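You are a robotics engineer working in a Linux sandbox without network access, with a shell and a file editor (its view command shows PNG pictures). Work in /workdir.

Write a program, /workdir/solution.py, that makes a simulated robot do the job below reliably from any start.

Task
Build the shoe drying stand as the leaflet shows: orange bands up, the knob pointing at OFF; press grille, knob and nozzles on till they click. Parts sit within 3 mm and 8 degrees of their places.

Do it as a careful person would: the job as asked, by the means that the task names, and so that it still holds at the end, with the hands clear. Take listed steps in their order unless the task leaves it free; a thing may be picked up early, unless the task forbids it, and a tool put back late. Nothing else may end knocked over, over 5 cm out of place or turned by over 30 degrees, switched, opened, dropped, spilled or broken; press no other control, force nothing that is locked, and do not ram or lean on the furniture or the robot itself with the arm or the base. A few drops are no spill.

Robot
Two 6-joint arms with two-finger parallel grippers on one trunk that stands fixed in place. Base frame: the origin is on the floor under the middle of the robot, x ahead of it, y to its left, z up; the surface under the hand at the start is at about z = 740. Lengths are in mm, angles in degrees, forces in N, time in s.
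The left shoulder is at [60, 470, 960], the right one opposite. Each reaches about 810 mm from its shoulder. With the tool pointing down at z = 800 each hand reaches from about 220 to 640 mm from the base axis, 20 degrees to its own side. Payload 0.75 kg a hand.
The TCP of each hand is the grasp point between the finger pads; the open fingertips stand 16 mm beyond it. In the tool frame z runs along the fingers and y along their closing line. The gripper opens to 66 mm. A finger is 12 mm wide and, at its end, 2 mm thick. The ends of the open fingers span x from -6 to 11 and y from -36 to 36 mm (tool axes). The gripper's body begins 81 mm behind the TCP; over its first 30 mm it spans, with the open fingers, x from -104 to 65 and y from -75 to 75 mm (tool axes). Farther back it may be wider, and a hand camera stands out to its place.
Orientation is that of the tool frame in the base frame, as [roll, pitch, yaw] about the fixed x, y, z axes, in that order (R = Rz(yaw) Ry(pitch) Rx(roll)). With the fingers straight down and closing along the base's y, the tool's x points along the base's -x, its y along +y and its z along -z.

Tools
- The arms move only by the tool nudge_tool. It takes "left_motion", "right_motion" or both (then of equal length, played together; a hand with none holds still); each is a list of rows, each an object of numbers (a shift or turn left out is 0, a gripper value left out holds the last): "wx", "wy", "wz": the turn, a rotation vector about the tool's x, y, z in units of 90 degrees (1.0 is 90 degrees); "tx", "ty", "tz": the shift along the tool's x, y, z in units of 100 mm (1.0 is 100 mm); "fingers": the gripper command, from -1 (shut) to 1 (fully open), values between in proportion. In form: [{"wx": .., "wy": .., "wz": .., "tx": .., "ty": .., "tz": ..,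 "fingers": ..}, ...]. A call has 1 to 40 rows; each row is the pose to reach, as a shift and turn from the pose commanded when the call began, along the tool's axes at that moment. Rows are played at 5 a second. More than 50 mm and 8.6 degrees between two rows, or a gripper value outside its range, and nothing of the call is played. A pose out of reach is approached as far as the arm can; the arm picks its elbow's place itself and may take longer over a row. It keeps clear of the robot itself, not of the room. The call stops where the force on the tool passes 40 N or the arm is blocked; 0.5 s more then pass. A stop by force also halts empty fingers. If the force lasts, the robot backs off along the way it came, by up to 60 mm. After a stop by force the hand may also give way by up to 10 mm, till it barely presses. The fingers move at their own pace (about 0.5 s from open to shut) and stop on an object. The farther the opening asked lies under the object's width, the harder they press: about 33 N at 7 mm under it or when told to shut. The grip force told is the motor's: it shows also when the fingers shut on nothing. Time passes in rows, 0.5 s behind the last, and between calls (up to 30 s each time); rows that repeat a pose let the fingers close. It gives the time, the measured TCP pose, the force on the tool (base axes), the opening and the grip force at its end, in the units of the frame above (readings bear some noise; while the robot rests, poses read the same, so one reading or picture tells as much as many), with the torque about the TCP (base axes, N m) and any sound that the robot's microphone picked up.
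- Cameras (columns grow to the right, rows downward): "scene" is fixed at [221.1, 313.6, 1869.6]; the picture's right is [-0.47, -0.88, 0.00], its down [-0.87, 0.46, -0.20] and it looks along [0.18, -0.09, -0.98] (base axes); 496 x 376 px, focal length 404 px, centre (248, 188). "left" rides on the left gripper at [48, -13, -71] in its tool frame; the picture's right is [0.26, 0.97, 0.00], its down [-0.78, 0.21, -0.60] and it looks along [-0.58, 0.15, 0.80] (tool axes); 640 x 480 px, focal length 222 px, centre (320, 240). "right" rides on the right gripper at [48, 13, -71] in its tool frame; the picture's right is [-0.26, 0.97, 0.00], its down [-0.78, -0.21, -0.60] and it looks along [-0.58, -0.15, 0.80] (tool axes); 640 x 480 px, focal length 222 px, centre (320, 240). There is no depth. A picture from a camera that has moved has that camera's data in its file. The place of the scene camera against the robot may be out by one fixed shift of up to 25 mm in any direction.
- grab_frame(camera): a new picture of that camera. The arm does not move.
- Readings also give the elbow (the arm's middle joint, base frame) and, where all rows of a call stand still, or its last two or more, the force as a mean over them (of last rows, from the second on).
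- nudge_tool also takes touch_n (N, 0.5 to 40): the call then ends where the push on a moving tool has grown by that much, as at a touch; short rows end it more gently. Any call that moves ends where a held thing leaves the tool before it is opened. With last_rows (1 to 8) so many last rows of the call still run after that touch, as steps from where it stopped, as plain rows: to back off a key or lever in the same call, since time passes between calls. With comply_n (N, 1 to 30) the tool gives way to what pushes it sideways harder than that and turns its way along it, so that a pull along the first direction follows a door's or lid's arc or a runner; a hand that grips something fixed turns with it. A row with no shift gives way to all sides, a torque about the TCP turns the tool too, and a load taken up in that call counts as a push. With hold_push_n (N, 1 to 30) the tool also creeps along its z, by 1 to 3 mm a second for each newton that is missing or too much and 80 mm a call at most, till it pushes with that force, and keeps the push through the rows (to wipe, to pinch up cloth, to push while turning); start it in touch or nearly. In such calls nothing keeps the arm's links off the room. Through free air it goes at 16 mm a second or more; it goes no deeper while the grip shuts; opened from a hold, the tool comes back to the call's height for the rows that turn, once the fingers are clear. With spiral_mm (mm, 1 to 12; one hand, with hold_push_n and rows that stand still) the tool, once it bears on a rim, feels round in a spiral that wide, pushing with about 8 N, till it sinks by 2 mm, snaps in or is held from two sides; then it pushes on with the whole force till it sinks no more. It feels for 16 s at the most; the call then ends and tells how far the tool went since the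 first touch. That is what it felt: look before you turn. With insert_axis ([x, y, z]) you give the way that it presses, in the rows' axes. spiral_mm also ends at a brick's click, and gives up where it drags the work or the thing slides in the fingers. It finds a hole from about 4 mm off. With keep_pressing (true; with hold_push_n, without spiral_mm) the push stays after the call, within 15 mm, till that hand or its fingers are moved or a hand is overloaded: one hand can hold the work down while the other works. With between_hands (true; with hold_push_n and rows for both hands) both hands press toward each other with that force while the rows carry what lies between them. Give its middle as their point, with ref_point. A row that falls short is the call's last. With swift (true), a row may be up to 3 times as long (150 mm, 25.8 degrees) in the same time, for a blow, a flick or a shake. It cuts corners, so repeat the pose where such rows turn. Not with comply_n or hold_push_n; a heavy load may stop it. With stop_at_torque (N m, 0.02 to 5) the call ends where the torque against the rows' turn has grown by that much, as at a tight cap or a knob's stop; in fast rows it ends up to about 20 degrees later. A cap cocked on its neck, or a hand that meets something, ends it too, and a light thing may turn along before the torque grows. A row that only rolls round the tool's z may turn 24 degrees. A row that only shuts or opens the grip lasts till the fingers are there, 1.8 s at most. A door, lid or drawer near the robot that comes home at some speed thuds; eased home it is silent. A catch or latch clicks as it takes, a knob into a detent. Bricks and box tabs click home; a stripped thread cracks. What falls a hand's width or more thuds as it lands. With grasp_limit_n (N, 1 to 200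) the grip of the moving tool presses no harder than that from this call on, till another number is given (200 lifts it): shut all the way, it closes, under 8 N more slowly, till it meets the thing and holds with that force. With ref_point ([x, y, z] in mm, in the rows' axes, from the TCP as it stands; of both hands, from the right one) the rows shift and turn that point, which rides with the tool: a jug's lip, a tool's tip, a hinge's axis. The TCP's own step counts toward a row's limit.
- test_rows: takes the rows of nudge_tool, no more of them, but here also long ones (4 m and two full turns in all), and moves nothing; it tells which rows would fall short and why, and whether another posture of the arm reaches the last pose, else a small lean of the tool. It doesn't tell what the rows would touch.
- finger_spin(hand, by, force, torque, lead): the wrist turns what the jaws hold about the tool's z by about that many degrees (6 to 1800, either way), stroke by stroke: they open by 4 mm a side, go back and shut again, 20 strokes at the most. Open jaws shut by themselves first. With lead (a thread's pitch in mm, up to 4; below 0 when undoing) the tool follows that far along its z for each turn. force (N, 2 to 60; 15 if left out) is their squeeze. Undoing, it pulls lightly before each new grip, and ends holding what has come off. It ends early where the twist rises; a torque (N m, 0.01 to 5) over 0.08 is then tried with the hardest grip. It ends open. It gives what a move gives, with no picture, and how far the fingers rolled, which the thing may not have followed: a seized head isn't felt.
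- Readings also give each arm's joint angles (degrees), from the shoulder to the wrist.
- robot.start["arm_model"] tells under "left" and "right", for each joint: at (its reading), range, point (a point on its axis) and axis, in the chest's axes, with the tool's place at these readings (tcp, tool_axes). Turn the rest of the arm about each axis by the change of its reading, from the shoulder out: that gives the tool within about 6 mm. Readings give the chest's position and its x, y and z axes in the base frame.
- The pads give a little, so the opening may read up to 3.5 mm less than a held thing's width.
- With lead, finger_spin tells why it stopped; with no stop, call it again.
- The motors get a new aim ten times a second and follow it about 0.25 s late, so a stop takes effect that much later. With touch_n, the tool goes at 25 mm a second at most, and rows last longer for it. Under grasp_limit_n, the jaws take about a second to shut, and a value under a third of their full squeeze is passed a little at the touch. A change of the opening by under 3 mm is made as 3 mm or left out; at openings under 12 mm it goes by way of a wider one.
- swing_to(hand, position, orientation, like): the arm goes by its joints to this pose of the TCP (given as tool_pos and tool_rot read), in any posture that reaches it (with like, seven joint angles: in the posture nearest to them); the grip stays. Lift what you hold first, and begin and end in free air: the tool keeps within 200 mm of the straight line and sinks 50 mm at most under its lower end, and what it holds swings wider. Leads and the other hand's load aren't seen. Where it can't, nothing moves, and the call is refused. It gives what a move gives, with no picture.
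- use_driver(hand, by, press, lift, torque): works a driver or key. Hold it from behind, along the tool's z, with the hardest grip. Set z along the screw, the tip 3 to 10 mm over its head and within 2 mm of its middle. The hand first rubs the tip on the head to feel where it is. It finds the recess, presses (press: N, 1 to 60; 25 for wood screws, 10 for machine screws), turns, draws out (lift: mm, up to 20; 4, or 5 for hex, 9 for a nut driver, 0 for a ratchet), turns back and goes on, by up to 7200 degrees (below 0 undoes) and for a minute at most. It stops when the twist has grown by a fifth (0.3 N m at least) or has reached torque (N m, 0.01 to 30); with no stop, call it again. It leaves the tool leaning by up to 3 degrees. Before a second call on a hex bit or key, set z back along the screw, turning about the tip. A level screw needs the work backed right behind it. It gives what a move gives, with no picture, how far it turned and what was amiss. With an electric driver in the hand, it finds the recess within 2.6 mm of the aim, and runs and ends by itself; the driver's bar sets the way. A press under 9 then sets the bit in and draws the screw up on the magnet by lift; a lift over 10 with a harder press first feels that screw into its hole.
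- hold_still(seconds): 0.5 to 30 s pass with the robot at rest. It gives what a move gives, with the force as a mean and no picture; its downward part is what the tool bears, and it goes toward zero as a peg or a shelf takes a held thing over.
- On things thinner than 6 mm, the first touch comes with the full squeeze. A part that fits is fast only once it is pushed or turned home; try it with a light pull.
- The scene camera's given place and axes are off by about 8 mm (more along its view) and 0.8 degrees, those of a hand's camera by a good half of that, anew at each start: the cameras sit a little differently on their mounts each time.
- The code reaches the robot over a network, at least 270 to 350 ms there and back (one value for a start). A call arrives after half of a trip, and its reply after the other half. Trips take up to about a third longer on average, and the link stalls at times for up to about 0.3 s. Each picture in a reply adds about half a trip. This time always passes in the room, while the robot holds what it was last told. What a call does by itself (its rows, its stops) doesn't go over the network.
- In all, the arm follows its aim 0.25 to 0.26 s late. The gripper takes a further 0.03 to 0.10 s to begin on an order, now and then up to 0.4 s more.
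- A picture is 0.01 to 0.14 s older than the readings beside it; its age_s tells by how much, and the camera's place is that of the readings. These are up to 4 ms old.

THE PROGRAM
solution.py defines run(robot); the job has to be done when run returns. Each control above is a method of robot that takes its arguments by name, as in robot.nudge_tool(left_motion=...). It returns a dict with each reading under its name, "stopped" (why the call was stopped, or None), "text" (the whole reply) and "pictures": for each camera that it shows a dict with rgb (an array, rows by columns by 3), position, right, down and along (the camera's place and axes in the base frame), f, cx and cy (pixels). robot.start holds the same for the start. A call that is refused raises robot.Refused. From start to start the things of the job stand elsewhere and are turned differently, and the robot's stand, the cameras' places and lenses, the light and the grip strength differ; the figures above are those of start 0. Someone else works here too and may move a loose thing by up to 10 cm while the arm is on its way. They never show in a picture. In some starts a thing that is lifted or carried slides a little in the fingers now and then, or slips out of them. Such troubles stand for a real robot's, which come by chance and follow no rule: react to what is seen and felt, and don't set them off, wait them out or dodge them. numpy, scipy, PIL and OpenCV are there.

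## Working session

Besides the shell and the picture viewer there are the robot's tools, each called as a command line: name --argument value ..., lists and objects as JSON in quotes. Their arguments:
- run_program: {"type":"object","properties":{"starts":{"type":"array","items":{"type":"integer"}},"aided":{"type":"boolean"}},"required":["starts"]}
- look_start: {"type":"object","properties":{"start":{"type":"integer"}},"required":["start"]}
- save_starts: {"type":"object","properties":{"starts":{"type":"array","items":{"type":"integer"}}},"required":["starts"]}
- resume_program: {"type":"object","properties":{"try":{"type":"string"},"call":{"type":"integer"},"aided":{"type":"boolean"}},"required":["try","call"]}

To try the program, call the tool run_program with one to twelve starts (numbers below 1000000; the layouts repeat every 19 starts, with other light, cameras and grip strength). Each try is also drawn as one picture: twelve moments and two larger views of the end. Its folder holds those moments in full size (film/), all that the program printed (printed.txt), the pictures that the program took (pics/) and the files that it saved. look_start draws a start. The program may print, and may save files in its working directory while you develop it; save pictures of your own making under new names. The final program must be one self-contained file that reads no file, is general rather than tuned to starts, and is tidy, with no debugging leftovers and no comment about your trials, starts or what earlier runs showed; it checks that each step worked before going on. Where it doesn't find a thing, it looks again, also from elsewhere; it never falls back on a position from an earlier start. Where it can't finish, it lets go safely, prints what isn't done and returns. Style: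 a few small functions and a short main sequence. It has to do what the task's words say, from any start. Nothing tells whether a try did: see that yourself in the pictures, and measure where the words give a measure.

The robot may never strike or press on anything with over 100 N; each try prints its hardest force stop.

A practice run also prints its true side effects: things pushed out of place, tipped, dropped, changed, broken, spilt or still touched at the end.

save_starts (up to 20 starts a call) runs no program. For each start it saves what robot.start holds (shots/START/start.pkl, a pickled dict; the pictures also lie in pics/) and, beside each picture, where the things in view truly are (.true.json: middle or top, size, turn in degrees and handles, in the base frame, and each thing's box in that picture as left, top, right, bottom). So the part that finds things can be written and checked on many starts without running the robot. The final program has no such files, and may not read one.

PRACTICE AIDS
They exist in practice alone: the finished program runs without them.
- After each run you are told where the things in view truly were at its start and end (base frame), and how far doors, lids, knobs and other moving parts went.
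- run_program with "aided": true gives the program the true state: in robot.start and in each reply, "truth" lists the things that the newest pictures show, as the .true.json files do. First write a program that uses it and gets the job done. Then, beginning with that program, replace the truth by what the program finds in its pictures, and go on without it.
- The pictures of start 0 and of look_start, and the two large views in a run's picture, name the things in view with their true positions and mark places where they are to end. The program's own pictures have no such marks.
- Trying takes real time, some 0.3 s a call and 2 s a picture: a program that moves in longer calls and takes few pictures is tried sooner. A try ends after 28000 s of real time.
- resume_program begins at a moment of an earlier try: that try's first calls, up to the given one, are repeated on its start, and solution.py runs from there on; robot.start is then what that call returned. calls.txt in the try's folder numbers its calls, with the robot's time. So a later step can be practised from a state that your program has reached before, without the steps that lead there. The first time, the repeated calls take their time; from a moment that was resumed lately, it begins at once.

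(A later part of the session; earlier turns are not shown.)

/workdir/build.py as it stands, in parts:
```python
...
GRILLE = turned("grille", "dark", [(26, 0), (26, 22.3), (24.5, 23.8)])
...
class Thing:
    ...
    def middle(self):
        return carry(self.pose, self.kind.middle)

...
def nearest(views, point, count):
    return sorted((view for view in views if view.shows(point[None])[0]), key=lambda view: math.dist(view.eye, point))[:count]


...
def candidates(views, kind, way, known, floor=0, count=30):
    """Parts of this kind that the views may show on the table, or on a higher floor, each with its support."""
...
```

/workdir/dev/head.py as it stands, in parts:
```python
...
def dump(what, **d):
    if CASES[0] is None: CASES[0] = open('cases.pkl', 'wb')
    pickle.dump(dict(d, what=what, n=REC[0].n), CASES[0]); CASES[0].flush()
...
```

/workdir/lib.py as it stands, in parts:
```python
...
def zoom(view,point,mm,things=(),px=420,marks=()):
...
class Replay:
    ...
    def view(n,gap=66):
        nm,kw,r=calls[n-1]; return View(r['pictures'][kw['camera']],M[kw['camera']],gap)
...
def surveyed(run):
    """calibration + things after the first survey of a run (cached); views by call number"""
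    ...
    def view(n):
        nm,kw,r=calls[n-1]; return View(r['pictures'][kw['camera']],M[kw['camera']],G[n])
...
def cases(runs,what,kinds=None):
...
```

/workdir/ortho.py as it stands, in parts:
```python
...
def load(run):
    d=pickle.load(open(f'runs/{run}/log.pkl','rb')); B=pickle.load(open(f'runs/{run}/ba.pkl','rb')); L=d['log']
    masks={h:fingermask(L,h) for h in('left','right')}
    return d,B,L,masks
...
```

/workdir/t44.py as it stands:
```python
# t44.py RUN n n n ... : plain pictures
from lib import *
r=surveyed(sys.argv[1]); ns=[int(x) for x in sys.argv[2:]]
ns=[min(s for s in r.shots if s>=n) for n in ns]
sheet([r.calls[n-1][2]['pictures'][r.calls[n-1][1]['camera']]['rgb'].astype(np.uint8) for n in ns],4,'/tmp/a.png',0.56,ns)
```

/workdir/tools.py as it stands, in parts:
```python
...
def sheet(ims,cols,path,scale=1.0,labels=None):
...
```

View /tmp/a.png

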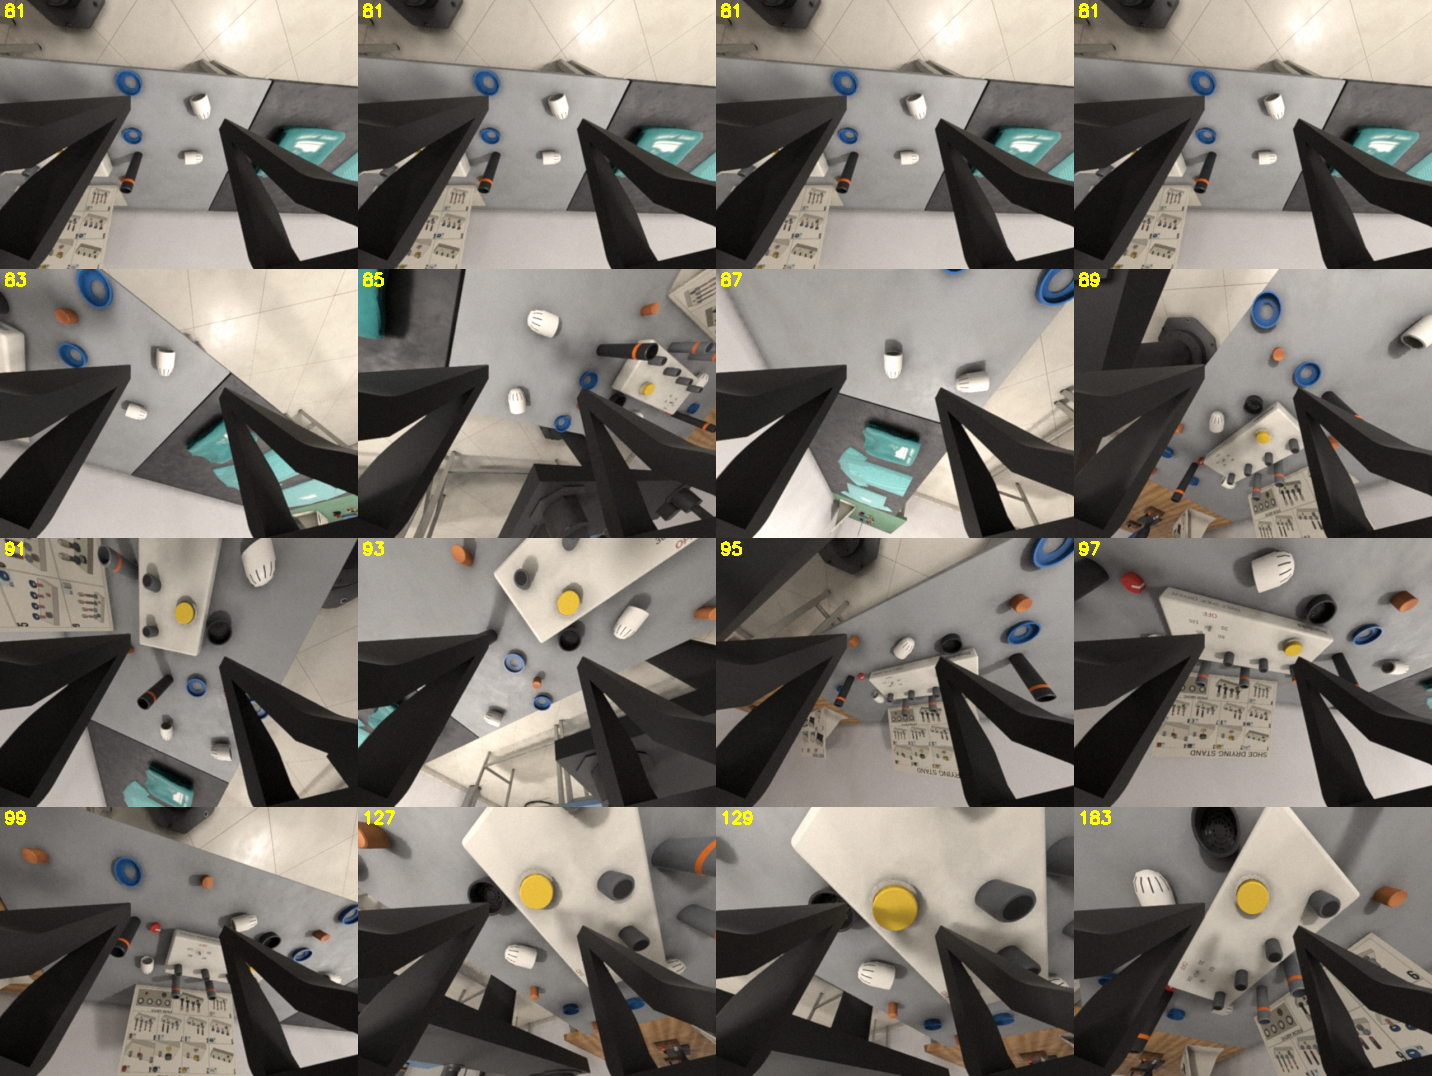

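```bash
cd /workdir && cat src/c_views.py src/d_find.py | cut -c1-220
```

```text
# ---------------------------------------------------------------- pictures

FINGER = ((-5, 10, 0, 2, 16), (-11, 16, 1.5, 8, 0), (-17, 23, 3.5, 15, -20), (-25, 31, 6.5, 23, -50), (-22, 22, 8, 30, -72))


def fingers(gap):
    """The corners of the two fingers in the tool frame."""
    finger = block(*FINGER) + (0, gap / 2, 0)
    return finger, finger * (1, -1, 1)


class View:
    """A hand's picture, with the true pose of its camera as the arm's model gives it."""

    def __init__(self, picture, model, gap):
        self.model, self.gap, self.reading = model, gap, camera_reading(picture)
        self.rgb = cv2.GaussianBlur(np.array(picture["rgb"], np.float32), (0, 0), 0.6)
        self.focal, self.centre = picture["f"], np.array([picture["cx"], picture["cy"]]) - 0.5
        self.refresh()
        model.views.add(self)

    def refresh(self):
        self.camera = self.model.camera(self.reading)
        self.eye = self.camera[:3, 3]
        clear = np.ones(self.rgb.shape[:2], np.uint8)
        for finger in fingers(self.gap):
            pixels, depth = self.project(carry(self.camera @ inverse(self.model.lens), finger))
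            cv2.fillConvexPoly(clear, cv2.convexHull(pixels[depth > 3].astype(np.int32)), 0)
        self.clear = cv2.erode(clear, np.ones((9, 9)))

    def project(self, points):
        """The pixels and depths of points."""
        local = (points - self.eye) @ self.camera[:3, :3]
        return local[..., :2] / np.maximum(local[..., 2:], 1) * self.focal + self.centre, local[..., 2]

    def ground(self, pixel, height):
        """The point at this height over the table that a pixel shows."""
        ray = self.camera[:3, :3] @ np.append((pixel - self.centre) / self.focal, 1)
        return self.eye + ray * (TABLE + height - self.eye[2]) / min(ray[2], -1e-6)

    def shows(self, points):
        pixels, depth = self.project(points)
        return (sample(self.clear, pixels, cv2.INTER_NEAREST) > 0) & (depth > 20)

    @cached_property
    def colours(self):
        """For each colour, the mask of its pixels; white and dark are judged against the table's grey."""
        pixels = self.project(grid((300, 700), (-200, 600), 20, 0))[0]
        hue, saturation, value = cv2.split(cv2.cvtColor(self.rgb, cv2.COLOR_RGB2HSV))
        plain = sample(self.clear * (saturation < 0.3), pixels, cv2.INTER_NEAREST) > 0
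        grey = np.percentile(sample(value, pixels)[plain], 45) if plain.sum() > 20 else 130
        vivid, lightness = (saturation > 0.48) & (value > 30), np.log((value + 1) / grey)
        masks = {"blue": vivid & (abs(hue - 215) < 22), "orange": vivid & (abs(hue - 22) < 10),
                 "yellow": vivid & (abs(hue - 50) < 12), "red": vivid & (abs(hue - 183) > 171),
                 "white": np.clip(0.3 + lightness, 0, 1) * (saturation < 0.3), "dark": np.clip(-0.8 * lightness, 0, 1) * ~vivid}
        return {colour: np.uint8(255 * mask * self.clear) for colour, mask in masks.items()}


def sample(image, pixels, method=cv2.INTER_LINEAR):
    values = cv2.remap(image, np.atleast_3d(pixels[None] if pixels.ndim < 3 else pixels).astype(np.float32), None, method)
    return values[0] if pixels.ndim < 3 else values


def grid(xs, ys, step, height):
    x, y = np.meshgrid(np.arange(*xs, step), np.arange(*ys, step), indexing="ij")
    return np.dstack([x, y, np.full(x.shape, TABLE + height)])


class Sighting(NamedTuple):
    """Points of a thing, in its own frame, that a view shows at pixels; only the part along the normals counts."""
    view: View
    thing: Thing
    points: np.ndarray
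    normals: np.ndarray
    pixels: np.ndarray

    def misses(self):
        return ((self.view.project(carry(self.thing.pose, self.points))[0] - self.pixels) * self.normals).sum(1)


def outline(view, where, patch):
    """Points along the outline of a convex patch, with its outward normals in the picture."""
    pixels, depth = view.project(carry(where, patch))
    patch, pixels = patch[depth > 15], pixels[depth > 15]
    if len(patch) < 4:
        return np.zeros((0, 3)), np.zeros((0, 2))
    first = cv2.convexHull(pixels.astype(np.float32), returnPoints=False)[:, 0]
    second = np.roll(first, -1)
    sides = pixels[second] - pixels[first]
    lengths = np.linalg.norm(sides, axis=1) + 1e-6
    ends = np.cumsum(np.clip(lengths, 1, 100))
    count = np.arange(1.5, ends[-1], 3)
    side = np.searchsorted(ends, count)
    share = ((ends[side] - count) / np.clip(lengths[side], 1, 100))[:, None]
    return patch[first[side]] * share + patch[second[side]] * (1 - share), (sides[:, ::-1] * (1, -1) / lengths[:, None])[side]


def edges(view, thing, others):
    """The thing's edges that the view should show: points, normals and colour mixes; None if there are none."""
    pixel, depth = view.project(thing.middle)
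    if depth < -thing.kind.size or (abs(pixel - view.centre) - view.centre).max() * depth > 2 * view.focal * thing.kind.size:
        return None
    outlines = [outline(view, thing.pose, patch) for patch, _ in thing.patches]
    points, normals = map(np.concatenate, zip(*outlines))
    if len(points) < 5:
        return None
    mixes = np.repeat([CONTRAST[colour] for _, colour in thing.patches], [len(o[0]) for o in outlines], axis=0)
    world = carry(thing.pose, points)
    seen = view.shows(world)
    for other in {thing, *others}:
        seen[seen] = ~other.hides(world[seen], view.eye)
    return (points[seen], normals[seen], mixes[seen]) if seen.sum() >= 5 else None


def sight(view, thing, reach, others):
    """Looks for the thing's edges within reach pixels of where they should be."""
    if not (expected := edges(view, thing, others)):
        return None
    points, normals, mixes = expected
    pixels, steps = view.project(carry(thing.pose, points))[0], np.arange(-reach - 1.5, reach + 1.6, 0.5)
    lines = pixels[:, None] + normals[:, None] * steps[:, None]
    levels = np.einsum("ijk,ik->ij", sample(view.rgb, lines), mixes)
    drops = (levels[:, :-4] - levels[:, 4:]) * sample(view.clear, lines, cv2.INTER_NEAREST).min(1, keepdims=True)
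    drops, steps = abs(drops) if thing.any_shade else drops, steps[3:-3]
    best = np.argmax(drops[:, 1:-1] * np.exp(-0.5 * (steps / reach) ** 2), axis=1)
    before, drop, after = (drops[np.arange(len(best)), best + i] for i in range(3))
    offsets = steps[best] + 0.25 * (before - after) / np.minimum(before - 2 * drop + after, -1e-6)
    found = (drop > 8) & (drop >= before) & (drop >= after)
    return Sighting(view, thing, points[found], normals[found], (pixels + normals * offsets[:, None])[found])


def support(views, thing, others=(), shifts=np.zeros(3), span=1.2):
    """How well the views bear out the thing's edges, up to 1; with several shifts, for each of them."""
    shifts, total, count = np.reshape(shifts, (-1, 1, 3)), 0, 20
    for view in views:
        if expected := edges(view, thing, others):
            points, normals, mixes = (part[::1 if len(shifts) == 1 else 1 + len(part) // 30] for part in expected)
            pixels = view.project(carry(thing.pose, points) + shifts)[0]
            across, along = (((sample(view.rgb, pixels - span * way) - sample(view.rgb, pixels + span * way)) * mixes).sum(2)
                             for way in (normals, normals[:, ::-1] * (1, -1)))
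            drops = abs(across) - abs(along) if thing.any_shade else across
            total = total + (np.clip(drops / 20, -1, 1) * sample(view.clear, pixels, cv2.INTER_NEAREST)).sum(1)
            count += len(points)
    return (total / count + np.zeros(len(shifts))).squeeze()[()]


def adjust(sightings, free, tolerance):
    """One step that brings the free things and models into line with the sightings."""
    ends = np.cumsum([len(item.error) for item in free])
    columns = {item: np.arange(end - len(item.error), end) for item, end in zip(free, ends)}
    prior = np.concatenate([item.spread for item in free]) ** -2.0
    system, pull = np.diag(prior), prior * np.concatenate([item.error for item in free])
    arm_motions = {view: view.model.motions(view.reading) for view in {s.view for s in sightings} if view.model in columns}
    for seen in sightings:
        view, misses, world = seen.view, seen.misses(), carry(seen.thing.pose, seen.points)
        pixels, depth = view.project(world)
        outward = -((pixels - view.centre) * seen.normals).sum(1)
        slopes = np.c_[seen.normals * view.focal, outward] @ view.camera[:3, :3].T / np.maximum(depth, 15)[:, None]
        movers = [(columns[seen.thing], seen.thing.motions())] if seen.thing in columns else []
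        movers += [(columns[view.model], -arm_motions[view])] if view in arm_motions else []
        index, motions = map(np.concatenate, zip(*movers))
        rows = np.c_[np.cross(world, slopes), slopes] @ motions.T
        weights = 1 / (tolerance ** 2 + misses ** 2) / math.sqrt(1 + len(misses) / 4)
        system[np.ix_(index, index)] += rows.T @ (rows * weights[:, None])
        pull[index] += rows.T @ (weights * misses)
    step = -np.linalg.solve(system, pull)
    for item in free:
        item.correct(step[columns[item]])


def fit(views, things, reaches, others=(), models=()):
    """Fits the things, and the models if any, to the edges in the views."""
    for reach in reaches:
        sightings = [s for view in views for thing in things if (s := sight(view, thing, reach, others))]
        for _ in range(2):
            adjust(sightings, [*things, *models], reach / 4)


def fit_pointer(views, knob):
    """Turns the knob to where its pointer runs, which is also seen in front of a finger."""
    pointer, views = Thing(KNOB, knob.pose), [copy(view) for view in views]
    pointer.patches = KNOB.patches[1:]
    pointer.put(knob.pose, (0, 0, 20, 1, 1, 0), knob.pose)
    for view in views:
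        view.clear = np.ones_like(view.clear)
    fit(views, [pointer], (3, 2, 2))
    knob.pose = knob.pose @ spin(pointer.error[2])


def fit_closely(views, part, reaches, others):
    """Fits a part to close views, the knob and a nozzle by their markings as well, and gives its support."""
    def with_slots(slots):
        part.patches = part.kind.patches + slots
        return support(views, part, others)

    fit(views, [part], reaches, others)
    if part.kind is KNOB:
        fit_pointer(views, part)
    if part.kind is NOZZLE:
        for reaches in ((5, 3), (3, 2)):
            with_slots(max(SLOTS, key=with_slots))
            fit(views, [part], reaches, others)
    score, part.patches = support(views, part, others), part.kind.patches
    return score

# ---------------------------------------------------------------- finding things

AREA = (200, 900), (-480, 920)
CELL = 4
FOUND = 0.38  # the least support of a part that counts as found
COLOURED = {CUP: 4, CEDAR: 4, FILTER: 1, KNOB: 1}


def blobs(view, kind):
    """The middles of the spots that have the colour and the size of this part."""
    for contour in cv2.findContours(view.colours[kind.colour], cv2.RETR_EXTERNAL, cv2.CHAIN_APPROX_SIMPLE)[0]:
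        moments = cv2.moments(cv2.convexHull(contour))
        if moments["m00"] > 20:
            pixel = np.array([moments["m10"], moments["m01"]]) / moments["m00"]
            place = view.ground(pixel, kind.height / 2)
            whole = view.project(kind.corners - kind.middle + place)[0]
            share = moments["m00"] / (cv2.contourArea(cv2.convexHull(whole.astype(np.float32))) + 1)
            if 0.55 < share < 1.9 and angle(view.eye - place, UP) < 62:
                yield pixel


def align(views):
    """Calibrates the arms roughly, so that the coloured parts fall on the same places from all views."""
    spots = {kind: [(view, pixel) for view in views for pixel in blobs(view, kind)] for kind in COLOURED}
    for radius in (70, 55, 45, 35, 25, 18, 12):
        sightings = []
        for kind, left in spots.items():
            while len(left) > 1:
                places = np.array([view.ground(pixel, kind.height / 2) for view, pixel in left])
                apart = np.linalg.norm(places[:, None] - places, axis=2)
                densest = np.exp(-2 * (apart / radius) ** 2).sum(1).argmax()
                mark, group = Thing(kind, pose(places[densest] - kind.middle)), apart[densest] < radius
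                nearest = {left[i][0]: left[i][1] for i in np.argsort(-apart[densest]) if group[i]}
                sightings += [Sighting(view, mark, np.tile(kind.middle, (2, 1)), np.eye(2), pixel)
                              for view, pixel in nearest.items() if len(nearest) > 1]
                left = [spot for spot, taken in zip(left, group) if not taken]
        for _ in range(2):
            adjust(sightings, list(dict.fromkeys([s.thing for s in sightings] + [view.model for view in views])), radius / 8)


def votes(views, colour, height):
    """Maps of the table: how much the views show the colour at this height, and how much they see there."""
    points = grid(*AREA, CELL, height)
    shown, seen = np.zeros((2, *points.shape[:2]), np.float32)
    for view in views:
        pixels, depth = view.project(points)
        steep = (view.eye[2] - TABLE - height) / np.linalg.norm(points - view.eye, axis=2)
        weight = sample(view.clear, pixels) * (depth > 20) * np.clip(steep - 0.25, 0, 0.5)
        shown += weight * sample(view.colours[colour], pixels) / 255
        seen += weight
    return shown, seen


def summits(scores, width):
    """The indices of the local maxima, the highest first."""
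    return sorted(map(tuple, np.argwhere(scores == ndimage.maximum_filter(scores, width))), key=lambda index: -scores[index])


def peaks(maps, inside, around, count):
    """The places where the colour stands out most in a window against its surroundings, with the contrast."""
    means = []
    for window in (inside, around):
        shown, seen = (cv2.filter2D(image, -1, np.float32(window / window.sum())) for image in maps)
        means.append((shown + 0.01 * (means or [0])[0]) / (seen + 0.01))
    contrast = (means[0] - means[1]) * maps[1] / (maps[1] + 0.3)
    return [(contrast[cell], np.append(np.multiply(cell, CELL) + np.array(AREA)[:, 0], TABLE))
            for cell in summits(contrast, 7)[:count] if contrast[cell] > 0.02]


def window(reach):
    """The offsets of the cells round a place."""
    side = np.arange(-(reach // CELL), reach // CELL + 1) * CELL
    return np.dstack(np.meshgrid(side, side, [0], indexing="ij"))


def nearest(views, point, count):
    return sorted((view for view in views if view.shows(point[None])[0]), key=lambda view: math.dist(view.eye, point))[:count]


def find_stand(views):
    """The base, fitted to the views either way round."""
    maps, guesses = votes(views, "white", DECK - 10), []
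    for yaw in range(0, 180, 4):
        outside = (abs(carry(spin(-yaw), window(210)))[..., :2] - (170, 75)).max(2)
        guesses += [(contrast, yaw, place) for contrast, place in peaks(maps, outside < 0, abs(outside - 12) < 12, 1)]
    _, yaw, place = max(guesses, key=lambda guess: guess[0])
    stands = [Thing(STAND, pose(place, (0, 0, yaw + half))) for half in (0, 180)]
    for stand in stands:
        fit(views, [stand], (10, 7, 5, 3))
    return stands


def find_leaflet(views, stand):
    """Finds the lower edge of the leaflet, which faces the robot from behind the base."""
    (shown, seen), guesses = votes(views, "white", 2), []
    for yaw in range(-110, -69, 2):
        x, y, _ = carry(spin(-yaw), window(240)).transpose(2, 0, 1)
        inside = (abs(x) < 210) & (abs(y - 8) < 8)
        found = peaks((shown, seen), inside, (abs(x) < 235) & (abs(y) < 16) & ~inside, 6)
        guesses += [(contrast, yaw, place) for contrast, place in found if place[0] > stand.middle[0] + 60]
    _, yaw, place = max(guesses, key=lambda guess: guess[0])
    return Thing(LEAFLET, pose(place, (0, 0, yaw)))


def find_edge(views, limit):
    """How far ahead of the robot the table begins: the farthest line before the limit at which all views change colour."""
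    points, total, count = grid((170, limit), (-200, 600), CELL, 0), 0, 50
    for view in views:
        colours, seen = sample(view.rgb, view.project(points)[0]), view.shows(points)
        seen = seen[2:] & seen[:-2]
        total = total + (np.minimum(abs(colours[2:] - colours[:-2]).sum(2), 40) * seen).sum(1)
        count = count + seen.sum(1)
    return points[1:-1, 0, 0][total / count > 0.8 * (total / count).max()].max()


def resting(kind, way):
    """The pose of a part that rests on the origin in this way."""
    height = kind.radius if way == "lying" else kind.height / 2
    return pose((0, 0, height), (0, {"upright": 0, "lying": 90, "upside down": 180}[way], 0)) @ pose(-kind.middle)


def settle(views, kind, guesses, known, reach=20):
    """The thing, shifted by up to reach from one of the guessed poses, that the views bear out best."""
    shifts = window(reach)
    scores = np.array([support(views, Thing(kind, guess), known, shifts, 2).reshape(shifts.shape[:2]) for guess in guesses])
    things = [Thing(kind, shifted(guesses[i], shifts[x, y])) for i, x, y in summits(scores, 3)[:4]]
    for thing in things:
        fit(views, [thing], (4, 3, 2), known)
    return max(((support(views, thing, known), thing) for thing in things), key=lambda pair: pair[0])


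def candidates(views, kind, way, known, floor=0, count=30):
    """Parts of this kind that the views may show on the table, or on a higher floor, each with its support."""
    rest, apart = shifted(resting(kind, way), UP * floor), np.linalg.norm(window(kind.radius + 20), axis=2)
    yaws = range(0, 360, 24) if way == "lying" or kind is KNOB else [0]
    for points, colour in kind.marks:
        low, high = carry(rest, points).min(0), carry(rest, points).max(0)
        middle = (low + high) / 2
        maps = np.mean([votes(views, colour, low[2] + share * (high - low)[2]) for share in (0.25, 0.5, 0.85)], axis=0)
        for _, place in peaks(maps, apart <= kind.radius, abs(apart - kind.radius - 12) < 8, count):
            mark = place + UP * middle[2]
            borne = floor == 0 or any(thing.distance(place + UP * (floor - 10)) < 0 for thing in known)
            if borne and all(thing.distance(mark) > 5 for thing in known) and (near := nearest(views, mark, 6)):
                yield settle(near, kind, [pose(place, (0, 0, yaw)) @ shifted(rest, middle * (-1, -1, 0)) for yaw in yaws], known)


def choose_best(found, count, known, doubt=lambda part: 0):
    """Up to count of the candidates that are well borne out and have room beside the known things."""
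    chosen = []
    for score, part in sorted(found, key=lambda pair: doubt(pair[1]) - pair[0]):
        body = carry(part.pose, np.linspace(part.kind.corners, part.kind.middle, 4))
        if score > FOUND and len(chosen) < count and all(thing.distance(body).min() > -5 for thing in known + chosen):
            chosen.append(part)
    return chosen


def calibrate(views):
    """Calibrates the arms on the base and on the coloured parts, and gives the base."""
    align(views)
    marks = [max(find_stand(views), key=lambda stand: support(views, stand, span=2))]
    for kind, count in COLOURED.items():
        marks += choose_best(candidates(views, kind, "upright", marks, count=count + 3), count, marks)
    fit(views, marks, (8, 6, 4, 3, 2, 2), marks, list(dict.fromkeys(view.model for view in views)))
    return marks[0]
```

```bash
cd /workdir && rm -f /tmp/a.png; python t44.py 023_start9 145 149 209 211 264 266 271 275 278 280 284 290 1170 1189 1245 1262 2>&1 | tail -3;  grep -v ">>" runs/023_start9/log.txt | tail -42 | cut -c1-150
```

```text
1173 t3159 search knob [0.75 0.72 0.67] 0
1173 t3159 ===== knob right False 11.39 34.32 57.00
1175 t3192 refit [ 1.05 -1.75 -0.08] 0.46
1177 t3194 refit [ 2.51 -0.55 -0.35] 0.41
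1179 t3198 closed [-0.06  1.68  0.15] 26.40
1179 t3198 best turn 0 1.51
1182 t3210 in hand [  0.56 -24.26   2.1 ] [ 7.84 -0.64  4.22] 0.29 -6.00 25
1182 t3210 best turn 0 0.25
1184 t3213 in hand [ 0.46 -0.29  1.94] [-0.43 -0.3  -0.33] 0.49 -6.00 25
1188 t3220 rests [11.98 -4.66 -0.  ] 0.43
1188 t3220 ===== knob left True 2.37 27.00 27.00
1191 t3237 refit [-0.56 -0.7  -0.47] 0.14
1191 t3237 TROUBLE the knob is not where it was
1240 t3369 base again 0.84 0.84 [-0.06 -0.07]
1240 t3369 stand [-0.04  0.08 -0.1 ] 0.91
1240 t3369 on seat [ 0.02  0.01 -0.06 -0.06] [ 0.36 -0.88  1.82]
1240 t3369 search knob [0.8  0.66 0.66] 0
1240 t3369 ===== knob right False 13.15 42.96 48.00
1242 t3399 refit [-0.71  0.04  0.13] 0.64
1244 t3402 refit [ 0.25  0.19 -0.33] 0.61
1247 t3407 closed [ 0.39 -0.01  0.54] 25.70
1247 t3407 best turn 0 0.60
1249 t3414 in hand [-0.14  0.5  -0.85] [ 0.34  0.26 -0.48] 0.44 -6.00 25
1253 t3420 rests [0.03 1.04 0.  ] 0.50
1253 t3420 ===== knob left True 2.40 21.00 21.00
1256 t3437 refit [ 0.63  0.32 -0.72] 0.59
1258 t3439 refit [-0.27  0.1   0.17] 0.61
1262 t3446 closed [ 0.72 -0.14  0.27] 26.00
1262 t3446 tilt -180 0.00 9.94
1264 t3450 in hand [-0.02 -0.85 -0.62] [ 0.39 -0.15 -1.4 ] 0.50 -6.00 25
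1264 t3450 stand [ 0.03  0.13 -0.14] 0.84
1267 t3460 HOOK knob 0 [5.9 0.8 7.7] [-0.9 -0.2 -0.5] [-1.   0.3 -6.1] IN
1268 t3460 in hand [-0.02  0.35  0.24] [-0.15 -0.09 -0.5 ] 0.49 -6.00 25
1268 t3460 knob off by 0.19
1268 t3460 MISTURN
1270 t3466 down 1.98
1272 t3470 pressed 16 False 1.78
1274 t3474 pressed 22 False 1.78
1276 t3478 pressed 27 False 1.68
1278 t3482 pressed 32 False 1.87
1280 t3486 pressed 32 True 0.76
1283 t3490 on seat [0.57 0.55 0.18 0.12] [ 0.76 -0.33  0.43]
```

View /tmp/a.png

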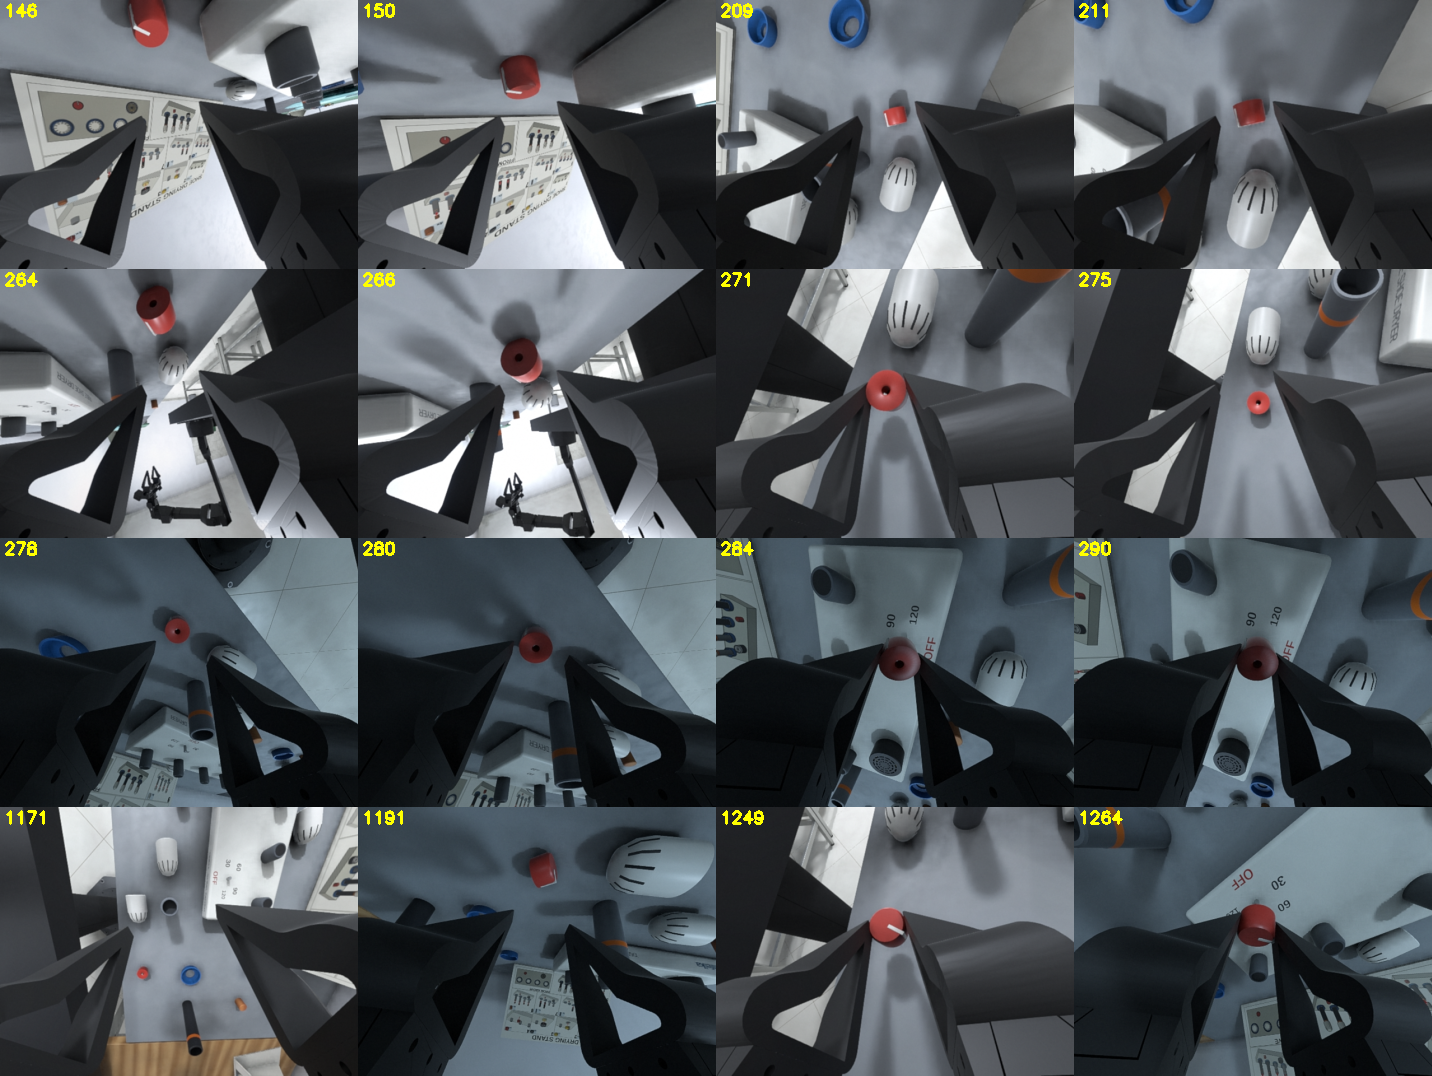

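```bash
cd /workdir
cat lib.py | cut -c1-200; cat tools.py | head -30
```

```text
import os; os.environ['OMP_NUM_THREADS']='1'; os.environ['OPENBLAS_NUM_THREADS']='1'
import glob,pickle,json,time,sys
open('/workdir/build.py','w').write(''.join(open(f).read() for f in sorted(glob.glob('/workdir/%s/*.py'%os.environ.get('SRC','src')))))
from build import *
from tools import sheet
cv2.setNumThreads(1)
np.set_printoptions(linewidth=220,suppress=True,precision=2)
KINDS={'drip cup':CUP,'short air tube':SHORT_TUBE,'long air tube':LONG_TUBE,'cedar insert':CEDAR,'air filter':FILTER,'air nozzle':NOZZLE,'drying stand base':STAND}
def survey_views(k):
    d=pickle.load(open(glob.glob('/workdir/runs/00[78]_start%d/log.pkl'%k)[0],'rb'))
    rigs={'left':ArmModel(d['start'],'left'),'right':ArmModel(d['start'],'right')}
    return rigs,[View(l['pic'],rigs[l['hand']],66) for l in d['log'][1:]]
def truth(k):
    out={}
    for f in glob.glob('/workdir/shots/%d/pics/000_*.true.json'%k):
        for t in json.load(open(f))['things']:
            kind=KINDS[t['name']]; c=np.array(t['centre'],float)
            if kind is NOZZLE: P=pose((c[0],c[1],TABLE+20.5),(0,0,t['yaw']))@pose(turn=(0,90,0))@pose(-kind.middle)
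            else: P=pose((c[0],c[1],TABLE),(0,0,t['yaw']))
            out[tuple(c)]=Thing(kind,P)
    return list(out.values())
def draw(view,things,s=1.0,edges=False,crop=None):
    im=cv2.resize(np.clip(view.rgb,0,255).astype(np.uint8),None,fx=s,fy=s,interpolation=cv2.INTER_CUBIC)
    pt=lambda U:(((U+.5)*s-.5)*16).astype(np.int32)
    cs=cv2.findContours(view.clear,cv2.RETR_LIST,cv2.CHAIN_APPROX_SIMPLE)[0]
    cv2.polylines(im,[pt(c) for c in cs],True,(255,0,255),1,cv2.LINE_AA,4)
    for t in things:
        if edges:
            S=sight(view,t,2,things)
            if S:
                for u in pt(S.pixels): cv2.circle(im,tuple(map(int,u)),14,(255,0,0),-1,cv2.LINE_AA,4)
        for P,c in t.kind.patches:
            U,z=view.project(carry(t.pose,P))
            if (z>15).sum()>3: cv2.polylines(im,[cv2.convexHull(pt(U[z>15]))],True,(0,255,0),1,cv2.LINE_AA,4)
    if crop: im=im[int(crop[1]*s):int(crop[3]*s),int(crop[0]*s):int(crop[2]*s)]
    return im
ALLK={k.name:k for k in (CUP,CEDAR,FILTER,KNOB,GRILLE,SHORT_TUBE,LONG_TUBE,NOZZLE,STAND,LEAFLET)}
class FakeRobot:
    def __init__(self,k): self.start=pickle.load(open(f'/workdir/shots/{k}/start.pkl','rb'))
def world(k):
    w=pickle.load(open(f'/workdir/worlds/{k}.pkl','rb')); r=FakeRobot(k); arms=[Arm(r,h) for h in('left','right')]
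    for a in arms: a.model.correct(w['cal'][a.side])
    return arms,[Thing(ALLK[n],P) for n,P in w['things']]
def load_rec(path):
    f=open(glob.glob('/workdir/runs/%s*/rec.pkl'%path)[0],'rb'); start=pickle.load(f); calls=[]
    while True:
        try: calls.append(pickle.load(f))
        except Exception: break
    return start,calls
def rec_views(path,k,cal=None):
    """views by call number (1-based) with the world's calibration"""
    start,calls=load_rec(path); arms,T=world(k); models={a.side:a.model for a in arms}; gap={'left':66,'right':66}; V={}
    for i,(n,kw,r) in enumerate(calls,1):
        for h in gap:
            if h+'_finger_gap' in r: gap[h]=r[h+'_finger_gap']
        if n=='grab_frame' and kw['camera']!='scene': h=kw['camera']; V[i]=View(r['pictures'][h],models[h],gap[h])
    return V,T,calls,arms
def zoom(view,point,mm,things=(),px=420,marks=()):
    u,z=view.project(point); r=mm*view.focal/z; s=px/(2*r)
    M=np.array([[s,0,px/2-s*u[0]],[0,s,px/2-s*u[1]]]); im=cv2.warpAffine(np.clip(view.rgb,0,255).astype(np.uint8),M,(px,px),flags=cv2.INTER_CUBIC)
    pt=lambda U:((U@M[:,:2].T+M[:,2])*16).astype(np.int32)
    for t in things:
        for P,c in t.kind.patches:
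            U,z=view.project(carry(t.pose,P))
            if (z>15).sum()>3: cv2.polylines(im,[cv2.convexHull(pt(U[z>15]))],True,(0,255,0),1,cv2.LINE_AA,4)
    for P in marks: cv2.polylines(im,[pt(view.project(P)[0])],True,(0,255,255),1,cv2.LINE_AA,4)
    return im
class Replay:
    """plays back a recorded run to the same program"""
    def __init__(self,path):
        self.start,self.calls=load_rec(path); self.n=0; self.Refused=RuntimeError; self.t=0
    def __getattr__(self,name):
        def call(**kw):
            if name!='grab_frame' and self.calls[self.n][0]=='grab_frame': return self.calls[self.n-1][2]
            while name=='grab_frame' and self.calls[self.n][0]!=name: self.n+=1
            n,k,r=self.calls[self.n]; self.n+=1; self.t=r.get('t',self.t); return r
        return call
import build as _b
_b.note=note=lambda *a: None
def states(run):
    d=pickle.load(open('/tmp/st_%s.pkl'%run,'rb')); start,calls=load_rec(run); M={s:ArmModel(start,s) for s in d['cal']}
    for s in M: M[s].correct(d['cal'][s])
    def view(n,gap=66):
        nm,kw,r=calls[n-1]; return View(r['pictures'][kw['camera']],M[kw['camera']],gap)
    d['survey']=[view(i+1) for i,c in enumerate(calls[:39]) if c[0]=='grab_frame']; d['view']=view; d['calls']=calls
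    return d
def surveyed(run):
    """calibration + things after the first survey of a run (cached); views by call number"""
    start,calls=load_rec(run); f='/workdir/worlds/cal_%s.pkl'%run
    M={s:ArmModel(start,s) for s in ('left','right')}; gap={'left':66,'right':66}; G={}
    for i,(n,kw,r) in enumerate(calls,1):
        for h in gap:
            if h+'_finger_gap' in r: gap[h]=r[h+'_finger_gap']
        if n=='grab_frame': G[i]=gap[kw['camera']]
    def view(n):
        nm,kw,r=calls[n-1]; return View(r['pictures'][kw['camera']],M[kw['camera']],G[n])
    first=sorted(G)[:18 if run<"021" else 22]
    if not os.path.exists(f):
        t=Table([view(n) for n in first]); pickle.dump(dict(cal={s:M[s].error for s in M},things=[(x.kind.name,x.pose) for x in t.things()]),open(f,'wb'))
        M={s:ArmModel(start,s) for s in ('left','right')}
    d=pickle.load(open(f,'rb'))
    for s in M: M[s].correct(d['cal'][s])
    class R: pass
    r=R(); r.view=view; r.models=M; r.things=[Thing(ALLK[n],P) for n,P in d['things']]; r.shots=sorted(G); r.first=first; r.calls=calls; r.start=start
    return r
def hand_cases(runs,kinds=None):
    for run in runs:
        r=surveyed(run)
        for c in pickle.load(open('/workdir/worlds/hand_%s.pkl'%run,'rb')):
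            if kinds and ALLK[c['kind']] not in kinds: continue
            c=dict(c,run=run,view=r.view(c['n']),K=ALLK[c['kind']],T=[Thing(ALLK[n],P) for n,P in c['things']],model=r.models[c['side']]); yield c
def zoom2(view,part,others,mm,px=300,reach=3):
    p=part.middle; im=zoom(view,p,mm,[part],px=px)
    u,z=view.project(p); r=mm*view.focal/z; s=px/(2*r); pt=lambda U:(((U-u)*s+px/2)*16).astype(np.int32)
    cs=cv2.findContours(view.clear,cv2.RETR_LIST,cv2.CHAIN_APPROX_NONE)[0]
    cv2.polylines(im,[pt(c[:,0].astype(float)) for c in cs],True,(255,0,255),1,cv2.LINE_AA,4)
    S=sight(view,part,reach,others)
    if S:
        for q in pt(S.pixels): cv2.circle(im,tuple(map(int,q)),22,(255,255,0),-1,cv2.LINE_AA,4)
    return im
R20=['020_start%d'%k for k in (19,22,26,29,35)]
def cases(runs,what,kinds=None):
    for d in sorted(sum((glob.glob('/workdir/runs/%s*/cases.pkl'%r) for r in runs),[])):
        run=d.split('/')[-2]; f=open(d,'rb'); C=[]
        while True:
            try: C.append(pickle.load(f))
            except Exception: break
        if not os.path.exists('/workdir/worlds/cal_%s.pkl'%run): pickle.dump(C[0],open('/workdir/worlds/cal_%s.pkl'%run,'wb'))
        r=surveyed(run)
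        for c in C:
            K=ALLK[c['kind']] if 'kind' in c else SEATS[c['seat']].kind if 'seat' in c else None
            if c['what']==what and (not kinds or K in kinds):
                yield dict(c,run=run,r=r,view=r.view(max(s for s in r.shots if s<=c['n'])),K=K,T=[Thing(ALLK[n],P) for n,P in c['things']])
import numpy as np, cv2, pickle
def sheet(ims,cols,path,scale=1.0,labels=None):
    out=[]
    for i,im in enumerate(ims):
        im=np.ascontiguousarray(im)
        if scale!=1: im=cv2.resize(im,None,fx=scale,fy=scale,interpolation=cv2.INTER_AREA if scale<1 else cv2.INTER_CUBIC)
        else: im=im.copy()
        cv2.putText(im,str(labels[i] if labels else i),(4,16),0,0.55,(255,255,0),2)
        out.append(im)
    H=max(o.shape[0] for o in out); W=max(o.shape[1] for o in out)
    out=[np.pad(o,((0,H-o.shape[0]),(0,W-o.shape[1]),(0,0))) for o in out]
    while len(out)%cols: out.append(out[0]*0)
    cv2.imwrite(path,np.vstack([np.hstack(out[i:i+cols]) for i in range(0,len(out),cols)])[:,:,::-1])
```

```bash
cd /workdir && cat > t60.py <<'E'
from lib import *
def first_cal(run):
    f='/workdir/worlds/cal_%s.pkl'%run
    if not os.path.exists(f): pickle.dump(pickle.load(open('/workdir/runs/%s/cases.pkl'%run,'rb')),open(f,'wb'))
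    return surveyed(run)
if __name__=='__main__':
    ims=[]
    for run,lo in (('023_start3',76),('023_start3',0),('023_start10',76),('023_start9',0)):
        r=first_cal(run); V=[r.view(n) for n in r.shots if n>lo][:22]
        known=[t for t in r.things if t.kind is not GRILLE]
        if lo and run=='023_start10': V=[r.view(n) for n in r.shots if n>185][:22]
        f=[(s,p,w) for w in ('upright','upside down') for s,p in candidates(V,GRILLE,w,known,0,6)]
        f.sort(key=lambda x:-x[0]); print(run,lo,[(round(s,2),w,p.middle.round()) for s,p,w in f[:3]])
        p=f[0][1]
        for v in nearest(V,p.middle,6): ims.append(np.clip(zoom(v,p.middle,42,px=250)*2.0,0,255).astype(np.uint8))
    sheet(ims,6,'/tmp/a.png')
E
rm -f /tmp/a.png; python t60.py
```

```text
023_start3 76 [(np.float64(0.76), 'upright', array([449., 395., 752.])), (np.float64(0.74), 'upside down', array([450., 394., 752.])), (np.float64(0.31), 'upside down', array([516.,  93., 752.]))]
023_start3 0 [(np.float64(0.89), 'upright', array([378., 393., 752.])), (np.float64(0.89), 'upside down', array([378., 392., 752.]))]
023_start10 76 [(np.float64(0.63), 'upright', array([537.,  31., 752.])), (np.float64(0.59), 'upside down', array([537.,  31., 752.])), (np.float64(0.47), 'upside down', array([429., 929., 752.]))]
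023_start9 0 [(np.float64(0.85), 'upright', array([675., 372., 752.])), (np.float64(0.84), 'upside down', array([674., 371., 752.])), (np.float64(0.38), 'upside down', array([534., 917., 752.]))]
```

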